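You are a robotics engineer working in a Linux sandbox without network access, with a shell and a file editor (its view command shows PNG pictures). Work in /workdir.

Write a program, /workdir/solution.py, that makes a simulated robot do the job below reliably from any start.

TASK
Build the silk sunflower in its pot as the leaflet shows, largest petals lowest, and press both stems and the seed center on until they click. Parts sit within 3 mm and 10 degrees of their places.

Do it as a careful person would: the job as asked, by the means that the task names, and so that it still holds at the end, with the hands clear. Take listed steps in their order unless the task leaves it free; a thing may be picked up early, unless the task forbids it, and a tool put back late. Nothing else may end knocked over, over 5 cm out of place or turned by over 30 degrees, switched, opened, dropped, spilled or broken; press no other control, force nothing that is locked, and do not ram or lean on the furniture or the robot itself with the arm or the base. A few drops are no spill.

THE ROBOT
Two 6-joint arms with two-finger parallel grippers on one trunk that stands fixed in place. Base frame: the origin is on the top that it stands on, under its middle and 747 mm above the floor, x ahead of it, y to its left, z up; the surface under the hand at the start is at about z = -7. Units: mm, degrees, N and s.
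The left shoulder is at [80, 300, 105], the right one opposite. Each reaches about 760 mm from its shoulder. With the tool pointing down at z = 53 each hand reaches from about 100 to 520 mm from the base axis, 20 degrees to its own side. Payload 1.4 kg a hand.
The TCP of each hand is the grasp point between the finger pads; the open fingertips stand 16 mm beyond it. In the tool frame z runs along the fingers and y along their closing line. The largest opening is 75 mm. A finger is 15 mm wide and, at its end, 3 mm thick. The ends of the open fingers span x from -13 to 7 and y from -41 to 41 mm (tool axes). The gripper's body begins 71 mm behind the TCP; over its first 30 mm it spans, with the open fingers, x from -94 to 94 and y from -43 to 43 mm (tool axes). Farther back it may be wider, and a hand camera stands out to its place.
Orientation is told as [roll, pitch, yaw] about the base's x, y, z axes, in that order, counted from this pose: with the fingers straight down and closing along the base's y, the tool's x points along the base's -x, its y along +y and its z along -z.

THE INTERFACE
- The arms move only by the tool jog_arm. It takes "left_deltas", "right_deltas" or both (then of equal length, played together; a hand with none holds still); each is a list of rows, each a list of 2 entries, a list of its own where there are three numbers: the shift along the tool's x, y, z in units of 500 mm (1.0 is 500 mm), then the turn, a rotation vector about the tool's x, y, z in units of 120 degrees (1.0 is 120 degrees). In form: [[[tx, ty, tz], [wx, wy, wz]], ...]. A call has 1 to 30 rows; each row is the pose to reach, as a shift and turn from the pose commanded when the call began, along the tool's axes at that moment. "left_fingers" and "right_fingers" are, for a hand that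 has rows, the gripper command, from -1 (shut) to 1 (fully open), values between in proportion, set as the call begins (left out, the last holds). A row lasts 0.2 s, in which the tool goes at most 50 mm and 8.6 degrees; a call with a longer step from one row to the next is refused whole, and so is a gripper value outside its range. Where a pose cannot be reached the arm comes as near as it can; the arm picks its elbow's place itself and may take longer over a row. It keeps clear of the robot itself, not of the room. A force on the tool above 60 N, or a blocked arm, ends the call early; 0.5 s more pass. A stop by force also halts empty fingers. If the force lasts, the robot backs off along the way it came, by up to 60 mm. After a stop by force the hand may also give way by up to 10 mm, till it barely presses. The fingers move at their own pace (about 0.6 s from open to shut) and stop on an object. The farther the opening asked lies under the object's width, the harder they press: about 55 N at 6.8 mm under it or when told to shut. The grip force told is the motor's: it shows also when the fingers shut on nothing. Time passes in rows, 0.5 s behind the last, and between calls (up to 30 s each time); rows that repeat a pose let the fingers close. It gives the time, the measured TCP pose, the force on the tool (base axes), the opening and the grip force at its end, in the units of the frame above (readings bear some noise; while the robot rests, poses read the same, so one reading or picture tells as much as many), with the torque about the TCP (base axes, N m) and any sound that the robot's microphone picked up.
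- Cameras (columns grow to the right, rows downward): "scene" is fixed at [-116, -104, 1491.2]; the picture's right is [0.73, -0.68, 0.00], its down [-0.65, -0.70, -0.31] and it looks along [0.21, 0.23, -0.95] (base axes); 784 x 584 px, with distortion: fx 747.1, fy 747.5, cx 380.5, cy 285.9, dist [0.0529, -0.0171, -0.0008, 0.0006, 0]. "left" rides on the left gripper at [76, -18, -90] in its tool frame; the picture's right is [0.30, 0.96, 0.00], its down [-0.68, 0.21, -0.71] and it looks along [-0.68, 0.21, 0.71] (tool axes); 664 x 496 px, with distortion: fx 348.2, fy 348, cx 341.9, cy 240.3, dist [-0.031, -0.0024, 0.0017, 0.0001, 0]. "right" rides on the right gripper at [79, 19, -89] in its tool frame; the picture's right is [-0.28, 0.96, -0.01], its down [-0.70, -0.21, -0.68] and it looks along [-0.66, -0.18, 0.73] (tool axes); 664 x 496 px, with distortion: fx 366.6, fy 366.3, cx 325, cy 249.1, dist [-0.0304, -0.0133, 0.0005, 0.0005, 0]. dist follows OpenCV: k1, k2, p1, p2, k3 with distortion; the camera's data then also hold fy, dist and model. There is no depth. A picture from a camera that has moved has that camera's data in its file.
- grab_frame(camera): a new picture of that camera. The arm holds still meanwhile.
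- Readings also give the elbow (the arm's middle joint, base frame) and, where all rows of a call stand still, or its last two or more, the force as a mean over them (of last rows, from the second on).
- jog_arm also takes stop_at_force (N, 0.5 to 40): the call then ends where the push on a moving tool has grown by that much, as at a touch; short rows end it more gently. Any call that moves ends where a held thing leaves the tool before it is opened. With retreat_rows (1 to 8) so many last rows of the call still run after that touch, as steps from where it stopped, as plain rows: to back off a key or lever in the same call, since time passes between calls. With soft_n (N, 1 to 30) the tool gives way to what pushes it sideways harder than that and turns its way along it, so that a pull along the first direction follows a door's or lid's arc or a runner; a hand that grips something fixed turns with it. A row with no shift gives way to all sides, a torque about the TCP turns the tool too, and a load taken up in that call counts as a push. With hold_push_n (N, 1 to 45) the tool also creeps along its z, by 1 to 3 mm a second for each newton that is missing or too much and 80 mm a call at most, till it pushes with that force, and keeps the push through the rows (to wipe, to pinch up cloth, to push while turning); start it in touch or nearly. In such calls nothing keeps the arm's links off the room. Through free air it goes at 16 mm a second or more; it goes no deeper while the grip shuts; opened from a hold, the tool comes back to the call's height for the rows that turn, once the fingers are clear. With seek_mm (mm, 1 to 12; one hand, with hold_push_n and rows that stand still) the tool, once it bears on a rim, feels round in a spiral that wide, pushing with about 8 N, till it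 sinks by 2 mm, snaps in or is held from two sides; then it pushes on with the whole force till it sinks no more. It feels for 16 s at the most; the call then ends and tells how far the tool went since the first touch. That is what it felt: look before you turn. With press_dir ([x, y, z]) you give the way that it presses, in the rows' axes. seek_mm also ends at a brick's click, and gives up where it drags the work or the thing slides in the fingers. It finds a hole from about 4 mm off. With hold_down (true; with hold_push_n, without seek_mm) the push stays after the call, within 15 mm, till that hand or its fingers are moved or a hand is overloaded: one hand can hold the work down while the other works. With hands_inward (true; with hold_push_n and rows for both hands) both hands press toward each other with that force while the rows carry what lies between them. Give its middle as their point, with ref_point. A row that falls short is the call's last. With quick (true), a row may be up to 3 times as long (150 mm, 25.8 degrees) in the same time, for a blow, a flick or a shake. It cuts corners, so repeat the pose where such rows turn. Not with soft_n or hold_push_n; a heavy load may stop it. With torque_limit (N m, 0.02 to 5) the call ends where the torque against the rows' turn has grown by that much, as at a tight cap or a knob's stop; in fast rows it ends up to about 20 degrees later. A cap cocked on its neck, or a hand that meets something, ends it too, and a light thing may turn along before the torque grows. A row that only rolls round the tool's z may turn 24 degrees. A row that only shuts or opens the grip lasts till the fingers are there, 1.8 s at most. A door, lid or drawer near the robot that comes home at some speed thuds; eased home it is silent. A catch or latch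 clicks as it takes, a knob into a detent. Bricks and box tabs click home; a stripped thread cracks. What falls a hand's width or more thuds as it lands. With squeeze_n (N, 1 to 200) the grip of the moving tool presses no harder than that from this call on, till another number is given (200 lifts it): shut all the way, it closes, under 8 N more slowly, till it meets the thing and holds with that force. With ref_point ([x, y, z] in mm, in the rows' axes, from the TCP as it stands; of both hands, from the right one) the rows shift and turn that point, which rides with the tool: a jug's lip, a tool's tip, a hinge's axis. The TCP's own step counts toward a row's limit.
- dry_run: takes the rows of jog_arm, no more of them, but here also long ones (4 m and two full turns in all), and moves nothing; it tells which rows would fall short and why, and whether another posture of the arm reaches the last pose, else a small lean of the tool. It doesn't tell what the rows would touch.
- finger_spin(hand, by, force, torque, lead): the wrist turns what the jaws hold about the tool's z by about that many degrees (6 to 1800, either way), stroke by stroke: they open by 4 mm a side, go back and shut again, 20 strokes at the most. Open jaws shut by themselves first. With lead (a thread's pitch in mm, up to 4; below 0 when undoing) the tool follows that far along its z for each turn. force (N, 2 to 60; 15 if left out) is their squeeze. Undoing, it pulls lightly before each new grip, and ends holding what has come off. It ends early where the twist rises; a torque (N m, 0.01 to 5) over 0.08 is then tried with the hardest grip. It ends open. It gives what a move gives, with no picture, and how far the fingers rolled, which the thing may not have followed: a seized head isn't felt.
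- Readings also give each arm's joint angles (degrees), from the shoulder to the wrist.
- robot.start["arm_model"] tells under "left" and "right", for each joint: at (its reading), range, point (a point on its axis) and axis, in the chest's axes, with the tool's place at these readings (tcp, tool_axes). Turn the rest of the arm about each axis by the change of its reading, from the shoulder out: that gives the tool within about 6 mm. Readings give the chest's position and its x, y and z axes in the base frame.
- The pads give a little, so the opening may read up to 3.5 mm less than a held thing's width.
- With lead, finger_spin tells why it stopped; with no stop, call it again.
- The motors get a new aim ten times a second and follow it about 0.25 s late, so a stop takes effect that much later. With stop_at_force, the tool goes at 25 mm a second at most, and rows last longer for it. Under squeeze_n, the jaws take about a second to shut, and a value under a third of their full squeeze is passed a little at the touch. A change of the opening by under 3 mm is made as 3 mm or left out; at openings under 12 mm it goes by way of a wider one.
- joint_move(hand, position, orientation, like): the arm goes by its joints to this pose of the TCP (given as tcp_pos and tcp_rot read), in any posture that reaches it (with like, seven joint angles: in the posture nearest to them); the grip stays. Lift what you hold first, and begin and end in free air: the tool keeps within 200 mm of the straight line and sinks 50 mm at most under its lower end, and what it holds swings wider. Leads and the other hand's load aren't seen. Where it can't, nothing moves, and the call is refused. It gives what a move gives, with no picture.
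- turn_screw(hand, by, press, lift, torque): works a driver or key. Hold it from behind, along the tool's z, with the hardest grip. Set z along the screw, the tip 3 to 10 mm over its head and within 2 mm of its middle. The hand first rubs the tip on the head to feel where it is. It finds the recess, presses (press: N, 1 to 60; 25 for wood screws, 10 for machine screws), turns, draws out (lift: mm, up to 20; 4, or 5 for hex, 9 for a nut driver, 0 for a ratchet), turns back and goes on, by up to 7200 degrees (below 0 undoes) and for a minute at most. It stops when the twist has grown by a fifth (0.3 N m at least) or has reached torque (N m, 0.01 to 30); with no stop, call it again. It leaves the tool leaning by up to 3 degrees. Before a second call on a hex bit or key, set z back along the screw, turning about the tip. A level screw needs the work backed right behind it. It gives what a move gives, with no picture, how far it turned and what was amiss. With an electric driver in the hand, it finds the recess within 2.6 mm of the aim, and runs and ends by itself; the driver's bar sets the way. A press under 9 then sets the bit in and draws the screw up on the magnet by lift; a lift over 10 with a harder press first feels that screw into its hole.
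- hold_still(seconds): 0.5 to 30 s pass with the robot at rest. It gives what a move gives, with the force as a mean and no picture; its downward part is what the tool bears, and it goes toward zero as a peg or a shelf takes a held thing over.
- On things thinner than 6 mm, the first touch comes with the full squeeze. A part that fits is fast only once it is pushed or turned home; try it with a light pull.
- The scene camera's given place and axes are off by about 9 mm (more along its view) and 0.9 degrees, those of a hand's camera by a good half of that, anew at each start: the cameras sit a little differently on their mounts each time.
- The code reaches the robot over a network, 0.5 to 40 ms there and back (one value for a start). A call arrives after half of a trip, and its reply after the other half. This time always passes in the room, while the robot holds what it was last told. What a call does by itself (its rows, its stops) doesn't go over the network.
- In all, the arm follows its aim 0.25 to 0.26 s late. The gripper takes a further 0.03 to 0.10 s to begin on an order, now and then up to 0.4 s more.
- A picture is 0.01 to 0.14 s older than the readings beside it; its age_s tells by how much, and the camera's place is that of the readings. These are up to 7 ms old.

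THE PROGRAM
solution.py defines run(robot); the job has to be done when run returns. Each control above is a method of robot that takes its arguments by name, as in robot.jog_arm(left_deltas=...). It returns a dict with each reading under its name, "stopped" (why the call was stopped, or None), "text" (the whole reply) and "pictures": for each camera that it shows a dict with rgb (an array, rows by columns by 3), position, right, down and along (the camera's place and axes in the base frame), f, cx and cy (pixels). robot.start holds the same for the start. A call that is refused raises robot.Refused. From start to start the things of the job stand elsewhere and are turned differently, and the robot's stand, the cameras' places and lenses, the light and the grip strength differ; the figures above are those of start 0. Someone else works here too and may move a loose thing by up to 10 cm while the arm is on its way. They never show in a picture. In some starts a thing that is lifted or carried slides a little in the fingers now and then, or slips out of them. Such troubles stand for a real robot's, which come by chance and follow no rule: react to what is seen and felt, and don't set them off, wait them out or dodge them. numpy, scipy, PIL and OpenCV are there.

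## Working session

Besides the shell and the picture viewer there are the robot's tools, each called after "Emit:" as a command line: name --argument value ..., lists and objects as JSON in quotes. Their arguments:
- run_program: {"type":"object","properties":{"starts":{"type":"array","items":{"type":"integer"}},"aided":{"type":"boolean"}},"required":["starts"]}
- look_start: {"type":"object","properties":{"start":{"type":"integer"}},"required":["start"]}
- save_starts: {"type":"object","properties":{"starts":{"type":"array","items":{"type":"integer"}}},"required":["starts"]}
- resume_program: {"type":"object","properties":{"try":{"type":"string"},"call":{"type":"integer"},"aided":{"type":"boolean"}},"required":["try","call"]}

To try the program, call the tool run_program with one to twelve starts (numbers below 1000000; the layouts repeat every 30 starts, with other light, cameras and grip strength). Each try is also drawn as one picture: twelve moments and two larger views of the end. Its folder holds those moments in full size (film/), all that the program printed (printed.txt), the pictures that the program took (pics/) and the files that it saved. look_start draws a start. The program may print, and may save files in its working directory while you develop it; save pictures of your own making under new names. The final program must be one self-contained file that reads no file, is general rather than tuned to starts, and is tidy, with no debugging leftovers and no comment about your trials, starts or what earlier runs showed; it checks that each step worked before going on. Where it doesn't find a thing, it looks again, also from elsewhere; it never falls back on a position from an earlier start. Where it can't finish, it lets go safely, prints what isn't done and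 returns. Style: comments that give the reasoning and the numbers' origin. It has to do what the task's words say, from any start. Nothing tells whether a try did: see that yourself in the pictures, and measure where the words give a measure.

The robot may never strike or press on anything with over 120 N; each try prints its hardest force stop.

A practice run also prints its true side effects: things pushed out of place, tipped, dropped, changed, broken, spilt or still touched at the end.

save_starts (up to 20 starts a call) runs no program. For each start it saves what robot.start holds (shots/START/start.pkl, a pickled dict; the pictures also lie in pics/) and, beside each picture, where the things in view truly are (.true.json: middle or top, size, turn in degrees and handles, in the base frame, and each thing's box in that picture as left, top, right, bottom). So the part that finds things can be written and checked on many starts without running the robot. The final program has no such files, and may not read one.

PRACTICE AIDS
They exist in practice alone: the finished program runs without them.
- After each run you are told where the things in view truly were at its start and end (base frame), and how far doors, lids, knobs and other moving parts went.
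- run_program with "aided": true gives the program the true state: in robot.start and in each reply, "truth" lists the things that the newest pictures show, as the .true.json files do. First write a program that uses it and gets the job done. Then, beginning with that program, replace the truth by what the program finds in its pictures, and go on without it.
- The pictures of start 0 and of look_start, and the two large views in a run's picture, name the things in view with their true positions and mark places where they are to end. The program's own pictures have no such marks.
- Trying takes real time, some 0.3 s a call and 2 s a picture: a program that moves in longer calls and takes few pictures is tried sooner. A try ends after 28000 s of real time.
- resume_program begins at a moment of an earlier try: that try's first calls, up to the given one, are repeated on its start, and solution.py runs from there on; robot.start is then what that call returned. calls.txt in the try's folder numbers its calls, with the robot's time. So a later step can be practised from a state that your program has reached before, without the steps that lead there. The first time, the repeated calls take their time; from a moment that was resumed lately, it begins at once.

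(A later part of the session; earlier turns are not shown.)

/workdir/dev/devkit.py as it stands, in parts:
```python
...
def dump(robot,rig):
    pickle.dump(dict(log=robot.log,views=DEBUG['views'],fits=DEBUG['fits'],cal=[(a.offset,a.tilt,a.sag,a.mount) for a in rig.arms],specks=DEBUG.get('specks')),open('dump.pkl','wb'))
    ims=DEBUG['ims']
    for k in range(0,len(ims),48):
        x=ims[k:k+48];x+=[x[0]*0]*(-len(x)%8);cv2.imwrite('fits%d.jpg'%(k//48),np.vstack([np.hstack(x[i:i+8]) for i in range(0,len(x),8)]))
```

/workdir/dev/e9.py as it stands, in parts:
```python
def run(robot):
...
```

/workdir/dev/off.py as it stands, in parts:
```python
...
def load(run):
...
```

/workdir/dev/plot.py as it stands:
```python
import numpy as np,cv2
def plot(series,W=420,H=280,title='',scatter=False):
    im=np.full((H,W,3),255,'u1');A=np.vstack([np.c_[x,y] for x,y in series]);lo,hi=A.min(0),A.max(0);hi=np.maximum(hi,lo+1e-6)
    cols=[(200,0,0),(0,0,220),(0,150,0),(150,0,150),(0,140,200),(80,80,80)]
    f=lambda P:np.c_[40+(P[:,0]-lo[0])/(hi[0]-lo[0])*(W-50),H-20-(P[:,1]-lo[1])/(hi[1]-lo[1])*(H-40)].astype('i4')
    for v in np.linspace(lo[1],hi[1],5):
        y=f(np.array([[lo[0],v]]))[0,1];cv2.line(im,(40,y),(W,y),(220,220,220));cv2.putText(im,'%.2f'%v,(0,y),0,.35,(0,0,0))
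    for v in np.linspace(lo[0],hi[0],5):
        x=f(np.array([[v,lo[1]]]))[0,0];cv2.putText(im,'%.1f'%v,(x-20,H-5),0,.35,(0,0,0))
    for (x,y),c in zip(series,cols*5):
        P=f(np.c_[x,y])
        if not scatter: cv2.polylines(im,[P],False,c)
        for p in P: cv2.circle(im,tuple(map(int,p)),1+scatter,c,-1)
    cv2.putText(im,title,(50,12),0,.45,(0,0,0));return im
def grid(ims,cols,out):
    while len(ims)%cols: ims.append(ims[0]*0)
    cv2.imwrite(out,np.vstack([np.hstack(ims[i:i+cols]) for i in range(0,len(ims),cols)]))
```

Emit:
run_program --starts '[24,28,3,2]' --aided true

```text
start 24: the program ran to its end; ended at 871 s after 667 calls; force stops 0; side effects: none; picture: runs/021_start24/film.png
truly, at the start (base frame, mm): weighted cream planter middle [263.0, -206.0, 26.0], turned 26.0 degrees; red bow collar middle [187.0, -576.0, 0.0], turned -45.0 degrees; silk leaf middle [283.0, -429.0, 0.0], turned -25.0 degrees; silk leaf middle [434.0, -478.0, 0.0], turned -98.0 degrees; green calyx middle [492.0, -87.0, -4.0], turned 72.0 degrees; large petal ring middle [325.0, 8.0, -3.0], turned -100.0 degrees; middle petal ring middle [573.0, 84.0, -2.0], turned -95.0 degrees; small petal ring middle [64.0, -132.0, -3.0], turned 38.0 degrees; long lower stem middle [306.0, -308.0, 47.0], turned 26.0 degrees; thick upper stem middle [375.0, -308.0, 45.0], turned 127.0 degrees; brown seed center middle [366.0, -658.0, 2.0], turned -9.0 degrees; stem block middle [340.0, -308.0, 10.0], turned -90.0 degrees
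truly, at the end (base frame, mm): weighted cream planter middle [270.0, -210.0, 26.0], turned 26.0 degrees; red bow collar middle [281.0, -223.0, 75.0], turned 38.0 degrees; silk leaf middle [312.0, -216.0, 91.0], turned -8.0 degrees; silk leaf middle [230.0, -197.0, 105.0], turned 162.0 degrees; green calyx middle [271.0, -212.0, 148.0], turned 55.0 degrees; large petal ring middle [272.0, -212.0, 160.0], turned -142.0 degrees; middle petal ring middle [573.0, 84.0, -2.0], turned -95.0 degrees; small petal ring middle [64.0, -132.0, -3.0], turned 38.0 degrees; long lower stem middle [270.0, -210.0, 81.0], turned 54.0 degrees; thick upper stem middle [270.0, -210.0, 163.0], turned 152.0 degrees; brown seed center middle [366.0, -658.0, 2.0], turned -9.0 degrees; stem block middle [340.0, -308.0, 10.0], turned -90.0 degrees; leaflet middle [630.0, -376.0, 117.0], turned -91.0 degrees
   [183] ['heard: snap']
lower stem: -0.4 mm high, 0 degrees askew, leans 0 [1.3 0.2] 190
bow: 0.1 mm high, 4 degrees askew, leans 0 [-2.6 -5.2] 267
leaf: 1.1 mm high, -1 degrees askew, leans 6 [2.3 0.6] 345
leaf: 0.9 mm high, -1 degrees askew, leans 2 [-0.6 -0.8] 418
   [498] ['heard: snap']
upper stem: -0.7 mm high, 0 degrees askew, leans 0 [ 1.3 -1.2] 505
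calyx: -1.0 mm high, 0 degrees askew, leans 2 [ 2.6 -0.4] 575
The large petal ring slid in the fingers.
The large petal ring slid in the fingers.
Trouble: the large petal ring is not where it was 639
Trouble: the large petal ring is not where it was 645
Trouble: the large petal ring is not where it was 651
Trouble: the large petal ring is not where it was 659
large petal ring: 11.2 mm high, 0 degrees askew, leans 5 [ 1.9 -1.2] 667
Traceback (most recent call last):
  File "solution.py", line 2031, in advance
    inspect(rig.working)
    ~~~~~~~^^^^^^^^^^^^^
  File "solution.py", line 2003, in inspect
    raise Lost("not seated")
<run_path>.Lost: not seated

start 28: the program ran to its end; ended at 1037 s after 798 calls; force stops 0; side effects: none; picture: runs/021_start28/film.png
truly, at the start (base frame, mm): weighted cream planter middle [293.0, 108.0, 32.0], turned -71.0 degrees; red bow collar middle [393.0, -160.0, 6.0], turned 33.0 degrees; silk leaf middle [361.0, -349.0, 6.0], turned -152.0 degrees; silk leaf middle [137.0, -53.0, 6.0], turned -84.0 degrees; green calyx middle [491.0, 270.0, 2.0], turned 4.0 degrees; large petal ring middle [332.0, 289.0, 3.0], turned -112.0 degrees; middle petal ring middle [632.0, 301.0, 4.0], turned 83.0 degrees; small petal ring middle [425.0, 612.0, 3.0], turned 31.0 degrees; long lower stem middle [338.0, -6.0, 53.0], turned -175.0 degrees; thick upper stem middle [407.0, -4.0, 50.0], turned -3.0 degrees; brown seed center middle [260.0, -149.0, 8.0], turned 44.0 degrees; leaflet middle [591.0, -119.0, 132.0], turned -84.0 degrees; stem block middle [373.0, -5.0, 15.0], turned -89.0 degrees
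truly, at the end (base frame, mm): weighted cream planter middle [295.0, 106.0, 32.0], turned -70.0 degrees; red bow collar middle [309.0, 97.0, 81.0], turned 53.0 degrees; silk leaf middle [269.0, 74.0, 110.0], turned -128.0 degrees; silk leaf middle [313.0, 144.0, 96.0], turned 64.0 degrees; large petal ring middle [296.0, 107.0, 157.0], turned -141.0 degrees; middle petal ring middle [296.0, 106.0, 172.0], turned 45.0 degrees; small petal ring middle [425.0, 612.0, 3.0], turned 31.0 degrees; long lower stem middle [295.0, 106.0, 87.0], turned -166.0 degrees; thick upper stem middle [295.0, 106.0, 168.0], turned 19.0 degrees; brown seed center middle [260.0, -149.0, 8.0], turned 44.0 degrees; stem block middle [373.0, -5.0, 15.0], turned -89.0 degrees; leaflet middle [591.0, -119.0, 132.0], turned -84.0 degrees
   [208] ['heard: snap']
lower stem: -0.3 mm high, 0 degrees askew, leans 0 [0.3 0.6] 215
bow: 0.2 mm high, 11 degrees askew, leans 1 [ 2.6 -1.9] 294
leaf: 1.7 mm high, -3 degrees askew, leans 6 [0.1 0.7] 369
leaf: 2.3 mm high, -3 degrees askew, leans 7 [0.7 0.2] 450
   [531] ['heard: snap']
upper stem: 0.0 mm high, 0 degrees askew, leans 0 [0.8 1.3] 538
calyx: -0.2 mm high, 0 degrees askew, leans 2 [-1.4  0.1] 615
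large petal ring: 2.1 mm high, 0 degrees askew, leans 3 [0.7 0.6] 706
Trouble: the middle petal ring is not where it was 712
middle petal ring: 3.1 mm high, 0 degrees askew, leans 5 [0.8 0.4] 798
Traceback (most recent call last):
  File "solution.py", line 2031, in advance
    inspect(rig.working)
    ~~~~~~~^^^^^^^^^^^^^
  File "solution.py", line 2003, in inspect
    raise Lost("not seated")
<run_path>.Lost: not seated

start 3: the program ran to its end; ended at 756 s after 488 calls; force stops 0; side effects: sf bow is still touched; picture: runs/021_start3/film.png
truly, at the start (base frame, mm): weighted cream planter middle [201.0, -193.0, 26.0], turned -14.0 degrees; red bow collar middle [415.0, -194.0, 1.0], turned 114.0 degrees; silk leaf middle [401.0, -2.0, 1.0], turned -120.0 degrees; silk leaf middle [171.0, -494.0, 1.0], turned 30.0 degrees; green calyx middle [266.0, -63.0, -3.0], turned -80.0 degrees; large petal ring middle [288.0, 146.0, -2.0], turned -63.0 degrees; middle petal ring middle [473.0, 438.0, -1.0], turned 175.0 degrees; small petal ring middle [158.0, 452.0, -2.0], turned -148.0 degrees; long lower stem middle [382.0, -102.0, 46.0], turned 100.0 degrees; thick upper stem middle [447.0, -104.0, 43.0], turned 40.0 degrees; brown seed center middle [308.0, -209.0, 3.0], turned 56.0 degrees; stem block middle [415.0, -103.0, 10.0], turned -92.0 degrees; leaflet middle [616.0, -186.0, 129.0], turned -85.0 degrees
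truly, at the end (base frame, mm): weighted cream planter middle [200.0, -193.0, 26.0], turned -14.0 degrees; red bow collar middle [230.0, -115.0, 127.0], turned -176.0 degrees; silk leaf middle [401.0, -2.0, 1.0], turned -120.0 degrees; silk leaf middle [171.0, -494.0, 1.0], turned 30.0 degrees; green calyx middle [266.0, -63.0, -3.0], turned -80.0 degrees; large petal ring middle [288.0, 146.0, -2.0], turned -63.0 degrees; middle petal ring middle [473.0, 438.0, -1.0], turned 175.0 degrees; small petal ring middle [158.0, 452.0, -2.0], turned -148.0 degrees; long lower stem middle [200.0, -193.0, 78.0], turned 82.0 degrees; thick upper stem middle [447.0, -105.0, 43.0], turned 40.0 degrees; brown seed center middle [202.0, 34.0, 3.0], turned 94.0 degrees; stem block middle [414.0, -104.0, 10.0], turned -92.0 degrees; leaflet middle [616.0, -186.0, 129.0], turned -85.0 degrees
   [187] ['heard: snap']
lower stem: -1.6 mm high, 0 degrees askew, leans 1 [-1.4 -1. ] 194
Setting the seed center down elsewhere, for a better grip.
Trouble: the bow is not where it was 247
Trouble: the bow is not where it was 267
Trouble: the bow is not where it was 286
Trouble: the bow is not where it was 305
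Trouble: the bow is not where it was 325
Trouble: the bow is not where it was 343
Trouble: the bow is not where it was 361
Trouble: the bow is not where it was 384
Trouble: the bow is not where it was 403
Trouble: the bow is not where it was 424
Trouble: the bow is not where it was 444
Trouble: the bow is not where it was 462
Trouble: no clear way for the arm 487
Traceback (most recent call last):
  File "solution.py", line 2060, in run
    build(rig)
    ~~~~~^^^^^
  File "solution.py", line 2049, in build
    raise Lost("too many tries")
<run_path>.Lost: too many tries

start 2: the program ran to its end; ended at 1382 s after 859 calls; force stops 0; side effects: none; picture: runs/021_start2/film.png
truly, at the start (base frame, mm): weighted cream planter middle [228.0, 43.0, 25.0], turned -175.0 degrees; red bow collar middle [251.0, -258.0, -2.0], turned 46.0 degrees; silk leaf middle [358.0, -356.0, -2.0], turned -13.0 degrees; silk leaf middle [403.0, -158.0, -2.0], turned -79.0 degrees; green calyx middle [600.0, 417.0, -5.0], turned -99.0 degrees; large petal ring middle [354.0, 253.0, -4.0], turned -85.0 degrees; middle petal ring middle [36.0, 129.0, -3.0], turned -54.0 degrees; small petal ring middle [263.0, 425.0, -4.0], turned 97.0 degrees; long lower stem middle [364.0, 48.0, 45.0], turned -121.0 degrees; thick upper stem middle [428.0, 24.0, 43.0], turned -17.0 degrees; brown seed center middle [98.0, -55.0, 1.0], turned -100.0 degrees; leaflet middle [561.0, -238.0, 113.0], turned -81.0 degrees; stem block middle [396.0, 36.0, 8.0], turned -110.0 degrees
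truly, at the end (base frame, mm): weighted cream planter middle [229.0, 42.0, 25.0], turned -175.0 degrees; red bow collar middle [232.0, 58.0, 73.0], turned 168.0 degrees; silk leaf middle [270.0, 34.0, 103.0], turned -10.0 degrees; silk leaf middle [188.0, 44.0, 89.0], turned 178.0 degrees; green calyx middle [229.0, 42.0, 154.0], turned -153.0 degrees; large petal ring middle [359.0, 253.0, 9.0], turned -82.0 degrees; middle petal ring middle [36.0, 129.0, -3.0], turned -54.0 degrees; small petal ring middle [263.0, 425.0, -4.0], turned 97.0 degrees; thick upper stem middle [229.0, 42.0, 160.0], turned 12.0 degrees; brown seed center middle [98.0, -55.0, 1.0], turned -100.0 degrees; stem block middle [396.0, 36.0, 8.0], turned -111.0 degrees
   [180] ['heard: snap']
lower stem: -0.9 mm high, 0 degrees askew, leans 0 [ 1.1 -0.8] 187
Trouble: the bow is not where it was 198
   blocked [0. 0. 0.] [-0.1  0.4 -2.3] 270
Trouble: the bow is not where it was 300
Trouble: the bow is not where it was 308
bow: 1.6 mm high, 8 degrees askew, leans 0 [ 1.2 -0.8] 314
leaf: 0.3 mm high, -3 degrees askew, leans 6 [-0.9  1. ] 396
leaf: 1.4 mm high, 3 degrees askew, leans 6 [0.8 0.4] 461
   [535] ['heard: snap']
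upper stem: -0.8 mm high, 0 degrees askew, leans 0 [-0.4 -1.2] 542
Trouble: the calyx is not where it was 608
Trouble: the calyx is not where it was 614
Trouble: the calyx is not where it was 620
Trouble: the calyx is not where it was 626
Trouble: the calyx is not where it was 632
Trouble: the calyx is not where it was 640
Trouble: the calyx is not where it was 648
Trouble: the calyx is not where it was 656
Trouble: the calyx is not where it was 664
Trouble: the calyx is not where it was 672
Trouble: the calyx is not where it was 680
calyx: 1.0 mm high, 0 degrees askew, leans 1 [-5.1  1.3] 688
   [707] ['stopped in row 4 (left hand): the held thing left the tool; the commanded pose is now the measured one']
Trouble: the left arm fell short (stopped in row 4 (left hand): the held thing left the tool; the commanded pose is now the measured one) 707
The large petal ring slipped out of the fingers.
Traceback (most recent call last):
  File "solution.py", line 1613, in take_stock
    search(rig, needed + [BLOCK] * new_block)
    ~~~~~~^^^^^^^^^^^^^^^^^^^^^^^^^^^^^^^^^^^
  File "solution.py", line 1576, in search
    raise Lost("not found: " + ", ".join(kind.name for kind in lacking(rig, kinds)))
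<run_path>.Lost: not found: large petal ring
```

```bash
cd /workdir && cat >> dev/off.py <<'E'

def show(run,calls,out='viz/a.jpg',cols=3,k=.8,cam=None):
    """pictures taken at these calls (or in ranges), upright"""
    d=pickle.load(open(run+'/dump.pkl','rb'));ims=[]
    for i,r in enumerate(d['views']):
        if any(r['call']==c if np.isscalar(c) else c[0]<=r['call']<=c[1] for c in calls):
            im=cv2.imread(run+'/v%03d.png'%i);im=np.ascontiguousarray(im[::-1,::-1]) if r['arm'] else cv2.resize(im,(664,496))
            cv2.putText(im,'%s %d'%(run[-7:],r['call']),(4,20),0,.7,(0,0,255),2);ims.append(cv2.resize(im,None,fx=k,fy=k,interpolation=cv2.INTER_AREA))
    return ims
def sheet(ims,cols=3,out='viz/a.jpg'):
    ims=list(ims)+[ims[0]*0]*(-len(ims)%cols);cv2.imwrite(out,np.vstack([np.hstack(ims[i:i+cols]) for i in range(0,len(ims),cols)]))
E
sed -n '/^large petal ring /,$p' runs/021_start24/notes.txt | cut -c1-130 | sed 's/  */ /g' | head -42; cat > dev/t.py <<'E'
exec(open('/workdir/dev/off.py').read())
sheet(show('runs/021_start24',[(585,636)],k=.7)[:12],4)
E
python3 dev/t.py
```

```text
large petal ring right score 6.3 lean 40 yaw 50
 fit#163 [581] shares [0.89] moved [-0.65 1.18 0.17] turn [ 0. -0. -0.] scale 1.041
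 fit#164 [592] shares [0.72] moved [ 0.07 -0.1 0.32] turn [-0. -0. 0.] scale 1.041
 fit#165 [595] shares [0.61] moved [0.19 1.17 0.55] turn [-1.1 -0.6 -0. ] scale 1.041
 fit#166 [595] shares [0.62] moved [ 2.2 2.68 -0.02] turn [-0.7 -0.8 -0. ] scale 1.041
 fit#167 [595] shares [0.62] moved [ 4.58 5.89 -2.53] turn [ 0.2 -0.7 0. ] scale 1.041
 fit#168 [595] shares [0.59] moved [-0.47 -0.51 2.65] turn [ 0.2 -1.4 0. ] scale 1.041
 fit#169 [595] shares [0.73] moved [ 4.3 5.17 -2.82] turn [ 0.6 2.4 -0. ] scale 1.041
 fit#170 [595] shares [0.48] moved [2.16 2.55 1.25] turn [-0.2 2. 0. ] scale 1.041
The large petal ring slid in the fingers.
 fit#171 [598] shares [0.99] moved [ 0.53 -0.02 -0.49] turn [ 0. -0.1 -0. ] scale 1.041
 fit#172 [600] shares [0.99 0.99] moved [0.36 0.97 0.14] turn [ 0.1 -0. -0. ] scale 1.041
 fit#173 [602] shares [0.53] moved [ 0.15 0.24 -0.04] turn [-0.1 0.5 0. ] scale 1.041
 fit#174 [602] shares [0.51] moved [-0.94 -0.11 0.31] turn [ 0.6 -2.7 0. ] scale 1.041
 fit#175 [602] shares [0.77] moved [-5.24 -0.56 0.54] turn [ 1.2 -6. 0. ] scale 1.041
 fit#176 [602] shares [0.68] moved [-1.86 -0.35 0.92] turn [ 0.6 -7.5 0. ] scale 1.041
 fit#177 [602] shares [0.61] moved [-11.12 -1.3 1.2 ] turn [-0.2 -3.9 -0. ] scale 1.041
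 fit#178 [602] shares [0.7] moved [-1.27 -0.29 1.09] turn [ 0.6 2.4 -0. ] scale 1.041
The large petal ring slid in the fingers.
 fit#179 [604] shares [0.74] moved [-0.08 -0.24 -0.06] turn [ 0.5 -0.1 -0. ] scale 1.041
 fit#180 [604] shares [0.75] moved [-1.34 -0.16 -0.28] turn [ 0.6 -0.5 0. ] scale 1.041
 fit#181 [604] shares [0.6] moved [-5.9 -0.55 -2.03] turn [ 1. -4.2 0. ] scale 1.041
 fit#182 [604] shares [0.4] moved [ 3.47 0.35 -0.81] turn [ 0.2 0.5 -0. ] scale 1.041
 fit#183 [604] shares [0.59] moved [-7.12 -0.7 0.79] turn [ 0. -5.3 0. ] scale 1.041
 fit#184 [604] shares [0.78] moved [2.65 0.21 0.63] turn [-0.1 -0.8 -0. ] scale 1.041
 entered [0. 0. 0.] [ 0.7 0.3 -4.8] 623
 down [ 3.2 1.1 38.9] [-0.5 1.1 7.4] clicks 0
 fit#185 [633] shares [0.32] moved [ -5.14 -2.72 -12.02] turn [-2. 1.1 0. ] scale 1.041
 fit#186 [635] shares [0.45] moved [-0.67 2.46 6. ] turn [ 0.1 -2.9 -0. ] scale 1.041
 fit#187 [637] shares [0.45 0.27] moved [ 0.74 -0.2 0.02] turn [ 0.6 -0.8 0. ] scale 1.041
 fit#188 [639] shares [0.32 0.22] moved [-1.48 5.16 4.27] turn [-1.9 4.2 0. ] scale 1.041
Trouble: the large petal ring is not where it was 639
 fit#189 [641] shares [0.34] moved [ -4.49 -4.84 -18.29] turn [-7. 2.5 0. ] scale 1.041
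 fit#190 [643] shares [0.42] moved [ 3.7 6.81 13.07] turn [-4.7 -7.7 0. ] scale 1.041
 fit#191 [645] shares [0.18] moved [ 7.93 -7.64 -12.72] turn [-1.4 0. -0. ] scale 1.041
Trouble: the large petal ring is not where it was 645
 fit#192 [647] shares [0.4] moved [-3.72 4.62 10.04] turn [ 0.6 0.4 -0. ] scale 1.041
 fit#193 [649] shares [0.34] moved [ 6.58 -13.13 -17.58] turn [-2.1 2.3 -0. ] scale 1.041
 fit#194 [651] shares [0.36] moved [-1. -5.83 12.41] turn [ 2.2 -0.8 0. ] scale 1.041
Trouble: the large petal ring is not where it was 651
 fit#195 [653] shares [0.25] moved [ -5.01 2.21 -12.73] turn [-0.1 0.6 -0. ] scale 1.041
 fit#196 [655] shares [0.31] moved [ 7.78 13.78 20.99] turn [ 2.7 -8.4 -0. ] scale 1.041
```

View /workdir/viz/a.jpg

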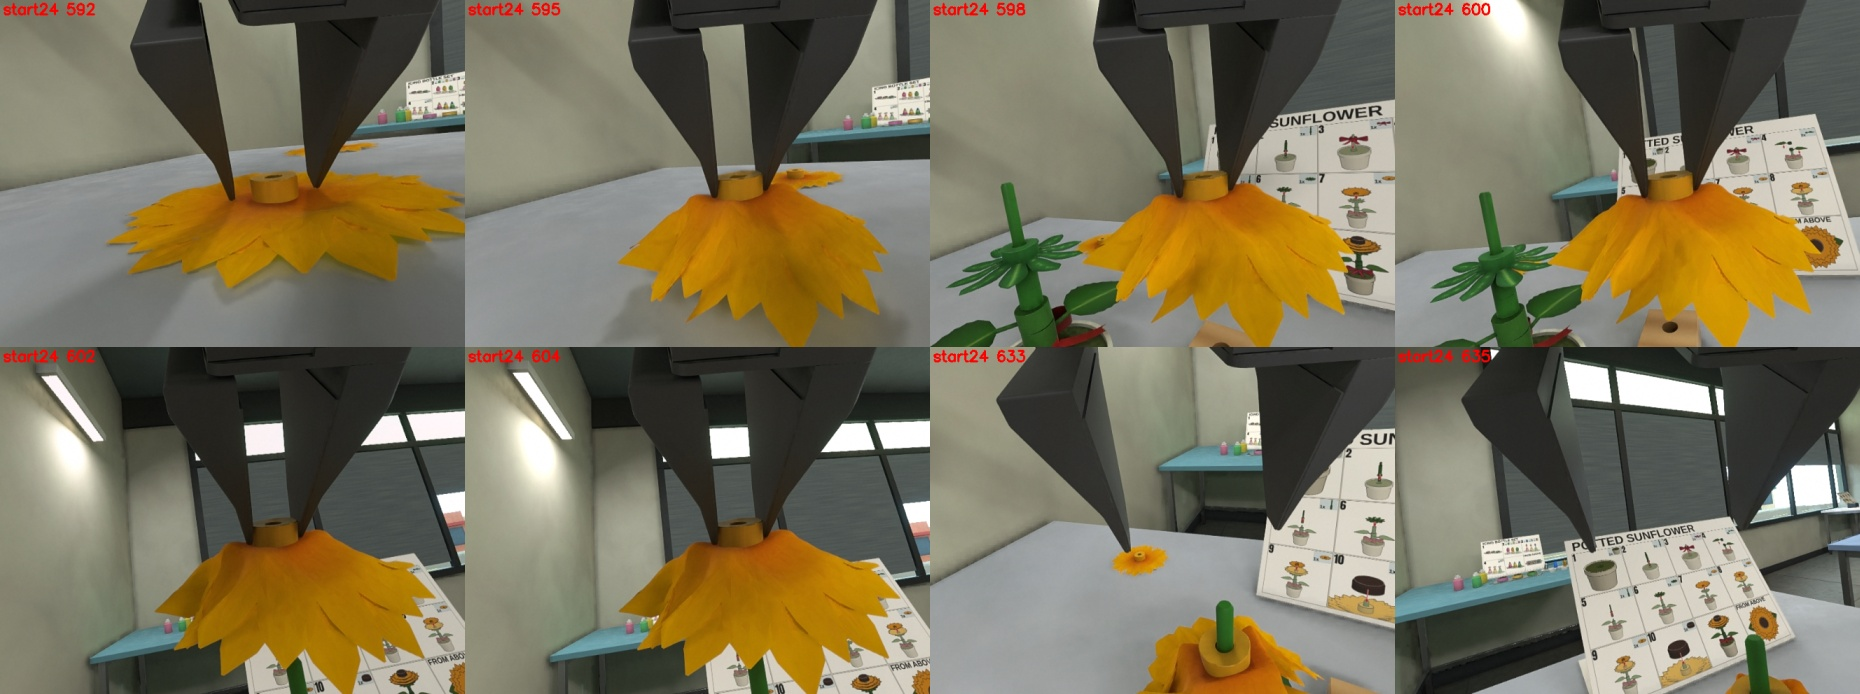

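```bash
cd /workdir && tar czf bak/src_$(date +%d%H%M).tgz dev && ls -la bak | tail -3 && wc -l dev/src/*.py && cat dev/src/80_pick.py
```

```text
-rw-r--r-- 1 agent agent 55040 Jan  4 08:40 src_040840.tgz
-rw-r--r-- 1 agent agent 40379 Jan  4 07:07 src_0707.tgz
-rw-r--r-- 1 agent agent 44346 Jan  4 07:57 src_0757.tgz
   65 dev/src/10_math.py
   91 dev/src/20_kin.py
  148 dev/src/30_room.py
  211 dev/src/40_arm.py
   93 dev/src/50_view.py
  131 dev/src/60_calib.py
  190 dev/src/62_edges.py
  118 dev/src/64_parts.py
  115 dev/src/66_spot.py
   70 dev/src/70_rig.py
  113 dev/src/72_look.py
  201 dev/src/74_survey.py
  216 dev/src/80_pick.py
  223 dev/src/85_build.py
 1985 total


# ---------------------------------------------------------------------------------------------
# Gripping. The closing line is always level. The arm reaches high or far only with its fingers
# leaning forward, and a part keeps that lean from the table to the flower.
# ---------------------------------------------------------------------------------------------
LEANS, BEARINGS = np.arange(0.0, 51, 5), np.arange(0.0, 360, 10)
TIP_CORNER = np.array([5.9, 0.0, 15.5])  # the lowest corner of a leaning fingertip
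SPARE_OPENING = 16.0
HARD_PRESS = 43.0  # N; push fits take up to 38


def grip_pose(thing, yaw, lean):
    """The tool pose that has the thing's axis on the pads, a little ahead of their lowest corner."""
    R = tool_axes(yaw, lean)
    corner = thing.on_axis(thing.kind.depth) - level(yaw) * (5.9 - np.asarray(lean)[..., None] / 12)
    return corner - R @ TIP_CORNER, R


def strongest_press(arm, q, spot):
    """The force straight down (N) at which the motors' aim would reach a joint stop."""
    offsets, motors = push_offsets(arm.side, q, spot, -UP) + 1e-9, arm.reading_for(q)
    return ((np.where(offsets > 0, RANGES[:, 1], RANGES[:, 0]) - motors) / offsets).min(-1)


def ease(arm, thing, rise, without, pressing=False):
    """For each lean and bearing, how well the arm holds the thing there and up to `rise` higher.

    From 0 to 8, by the room left to the joint stops and to things around; below 0 it cannot.
    """
    leans, yaws = (a.ravel() for a in np.meshgrid(LEANS, BEARINGS + thing.facing, indexing="ij"))
    p, R = grip_pose(thing, yaws, leans)
    q, room = zip(*(arm.solve(p + z * UP, R) for z in (0, rise / 2, rise)))
    score = np.minimum(np.min(room, 0) - 2.5, 8.0)
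    hand = hand_balls(thing.kind.width + SPARE_OPENING, arm.told_mount[0])
    for postures in q:
        open_ = np.flatnonzero(score > 0)
        if len(open_):
            score[open_] = np.minimum(score[open_], (arm.gaps(postures[open_], hand, without) - SAFE_GAP) * 2)
    # Upright fingers straight ahead of the arm are stiffest and best calibrated.
    score *= 1 - 0.3 * np.abs(wrap(yaws - arm.heading(thing.p))) / 180 - 0.3 * np.abs(leans - 15) / 35
    if pressing:
        spot = ((thing.p - p)[:, None] @ R)[:, 0]
        score *= np.clip(strongest_press(arm, q[0], spot) / HARD_PRESS, 0.2, 1) ** 3
    return score.reshape(len(LEANS), len(BEARINGS))


def lift_for(kind):
    """How far the hand comes and goes straight: past a stem's tip, or till the petals hang free."""
    return max(35.0, kind.depth + 14, 0 if kind in STEMS else 4 - kind.hanging[:, 3].min())


def table_ease(arm, thing, gone=()):
    return ease(arm, thing, lift_for(thing.kind), [thing, *gone])


class Grip:
    """The best way for an arm to take a thing, given its ease here and where the thing is to go."""

    def __init__(self, arm, thing, here, there):
        self.arm, self.thing = arm, thing
        if thing.kind.grips is None:
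            both = np.minimum(here, there.max(1, keepdims=True))
        else:
            both = np.where(np.isin(BEARINGS, np.mod(thing.kind.grips, 360)), np.minimum(here, there), -1.0)
        row, column = np.unravel_index((both + 0.01 * here * (both > 0)).argmax(), both.shape)
        self.score, self.lean, self.yaw = both[row, column], LEANS[row], BEARINGS[column] + thing.facing


def best(grips):
    return max(grips, key=lambda grip: grip.score)


def confirm(arm, thing):
    """A last look: someone may have moved the thing while the hand was on its way."""
    fit = fit_model(thing.kind.model.above(-thing.shown), [arm.look()], thing.p, thing.R, thing.scale,
                    [0.8, 0.8, 0.3, 0.2, 0.2, 0, 0], 3.5)
    if fit.share < (0.3 if thing in arm.rig.flower else 0.5) or norm(fit.p - thing.p) > 3.0:
        raise Missing(thing)
    thing.p = fit.p


def holds(arm, thing):
    """Whether the opening fits the thing; the pads give by up to 3.5 mm."""
    return -4.5 < arm.width - thing.kind.width * thing.scale < 2.5


def take(grip, rise):
    """Come straight down from `rise` above a thing and shut the fingers on it."""
    arm, thing, kind = grip.arm, grip.thing, grip.thing.kind
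    opening = kind.width * thing.scale + SPARE_OPENING
    p, R = grip_pose(thing, grip.yaw, grip.lean)
    spot = R.T @ (thing.p - p)
    arm.approach(p + rise * UP, R, opening + SPARE_OPENING)
    confirm(arm, thing)
    arm.line(p + 14 * UP, R, opening=opening)
    arm.centre(spot, thing.p + 12 * UP, 0.8)
    if not arm.creep(spot, thing.p, 3.0) and arm.point(spot)[2] > thing.p[2] + 2.5:
        raise Missing(thing)
    confirm(arm, thing)
    arm.fingers(0.0, 200.0 if kind in (*STEMS, SEED) else 30.0)
    if not holds(arm, thing):
        arm.fingers(opening)
        raise Missing(thing)
    p, R = arm.pose
    arm.held = held = thing.moved(-R.T @ p, R.T)
    held.p[1] -= held.on_axis(kind.depth)[1]  # the pads have centred it


def pick(grip):
    arm, thing, kind = grip.arm, grip.thing, grip.thing.kind
    take(grip, lift_for(kind))
    arm.rig.loose.remove(thing)
    arm.source = thing
    if kind in STEMS:  # out of its 29 mm hole, without dragging the block
        arm.creep(arm.held.on_axis(kind.length), thing.on_axis(kind.length) + 32 * thing.R[:, 2], 4.0, 0.5)
    arm.withdraw()
    check_hold(arm)


def check_hold(arm):
    """See how the part sits in the fingers. Between the pads it can slide, and turn about their line."""
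    held, view = arm.held, arm.look()
    p, R = view.tool
    along = unit(np.cross([0, 1, 0], held.R[:, 2]))
    axes = np.stack([along, np.cross(held.R[:, 2], along), held.R[:, 2]], 1)
    pivot = held.on_axis(held.kind.depth - 3)

    def fit_from(tip, spread, search):
        tipped = turn([0, tip, 0])
        return fit_model(held.kind.model, [view], p + R @ (pivot + tipped @ (held.p - pivot)), R @ tipped @ axes,
                         held.scale, spread, search, 0.0)

    fit = fit_from(0, [0.8, 0.6, 0.8, 1.0, 1.5, 0, 0], 3.0)
    loose = max((fit_from(tip, [4.0, 0.4, 4.0, 1.0, 6.0, 0, 0], 12.0) for tip in (0, 8, -8, 18, -18)),
                key=lambda other: other.share)
    slid = loose.share > fit.share + 0.12
    fit = loose if slid else fit
    if fit.share < 0.35 or not holds(arm, held):
        raise Trouble("the %s is not in the fingers as it was" % held.kind.name)
    held.p, held.R = R.T @ (fit.p - p), R.T @ fit.R @ axes.T @ held.R
    if slid:
        print("The %s slid in the fingers." % held.kind.name)
    return slid


def placing_pose(arm, target, easy):
    """The tool pose that has the held part upright at the target, from the table of ease there."""
    held = arm.held
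    lean = np.degrees(np.arctan2(-held.R[0, 2], -held.R[2, 2]))
    yaw = target.facing - bearing_of(tool_axes(0.0, lean) @ held.R[:, 0])
    if held.kind.grips is None:
        yaw = target.facing + BEARINGS[easy[np.abs(LEANS - lean).argmin()].argmax()]
    R = tool_axes(yaw, lean)
    R = swing(R @ held.R[:, 2], UP) @ R
    return target.p - R @ held.p, R


def let_go(arm):
    """Open the fingers and draw the hand straight up; gives the part as it was left."""
    arm.relax()
    thing = arm.held.moved(*arm.pose)
    arm.fingers(thing.kind.width * thing.scale + SPARE_OPENING)
    arm.held = None
    arm.withdraw()
    return thing


def put_down(arm, place):
    p, R = placing_pose(arm, place, table_ease(arm, place))
    over = 38.0 if place.kind in STEMS else 12.0
    arm.approach(p + lift_for(place.kind) * UP, R)
    arm.line(p + over * UP, R)
    arm.centre(arm.held.p, place.p + over * UP, 0.8)
    arm.creep(arm.held.p, place.p - 0.5 * UP, 3.0)
    let_go(arm)
    arm.rig.loose.append(place)


def free_places(rig, thing, count):
    """Places for a part with room round them, among points that are known to be on the table."""
    solids, places = rig.solids(without=[thing]), []
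    for _ in range(1500):
        point = rig.rng.dirichlet(np.ones(3)) @ rig.rng.choice(rig.places, 3)
        place = Thing(thing.kind, at_height(point, rig.table + thing.kind.tall * rig.scale),
                      turn([0, 0, rig.rng.uniform(0, 360)]), rig.scale)
        if (norm(point - rig.flower[0].middle) > 160 and len(places) < count
                and all(distance_to(solids, at_height(post.place, post.low + 5)) > post.radius + 16 for post in place.solids())):
            places.append(place)
    return places


def set_aside(rig, thing, onward):
    """Move a part to a place from which an arm can take it on; `onward` is each arm's ease at its goal."""
    here, choices = {arm: table_ease(arm, thing) for arm in rig.arms}, []
    for place in free_places(rig, thing, 40):
        there = {arm: table_ease(arm, place, [thing]) for arm in rig.arms}
        first = best(Grip(arm, thing, here[arm], there[arm]) for arm in rig.arms)
        second = best(Grip(arm, place, there[arm], onward[arm]) for arm in rig.arms)
        if min(first.score, second.score) > 0:
            choices.append((first.score * second.score, first.arm, place))
    if not choices:
        raise Trouble("no way to take the %s" % thing.kind.name)
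    _, arm, place = max(choices, key=lambda choice: choice[0])
    print("Setting the %s down elsewhere, for a better grip." % thing.kind.name)
    fetch(rig.use(arm), thing, table_ease(arm, place, [thing]))
    put_down(arm, place)


def fetch(arm, thing, there):
    measure(arm, thing)
    grip = Grip(arm, thing, table_ease(arm, thing), there)
    if grip.score <= 0:
        raise Trouble("the %s arm has no grip on the %s" % (arm.name, thing.kind.name))
    note(thing.kind.name, arm.name, "score %.1f lean %d yaw %.0f" % (grip.score, grip.lean, grip.yaw))
    pick(grip)
```

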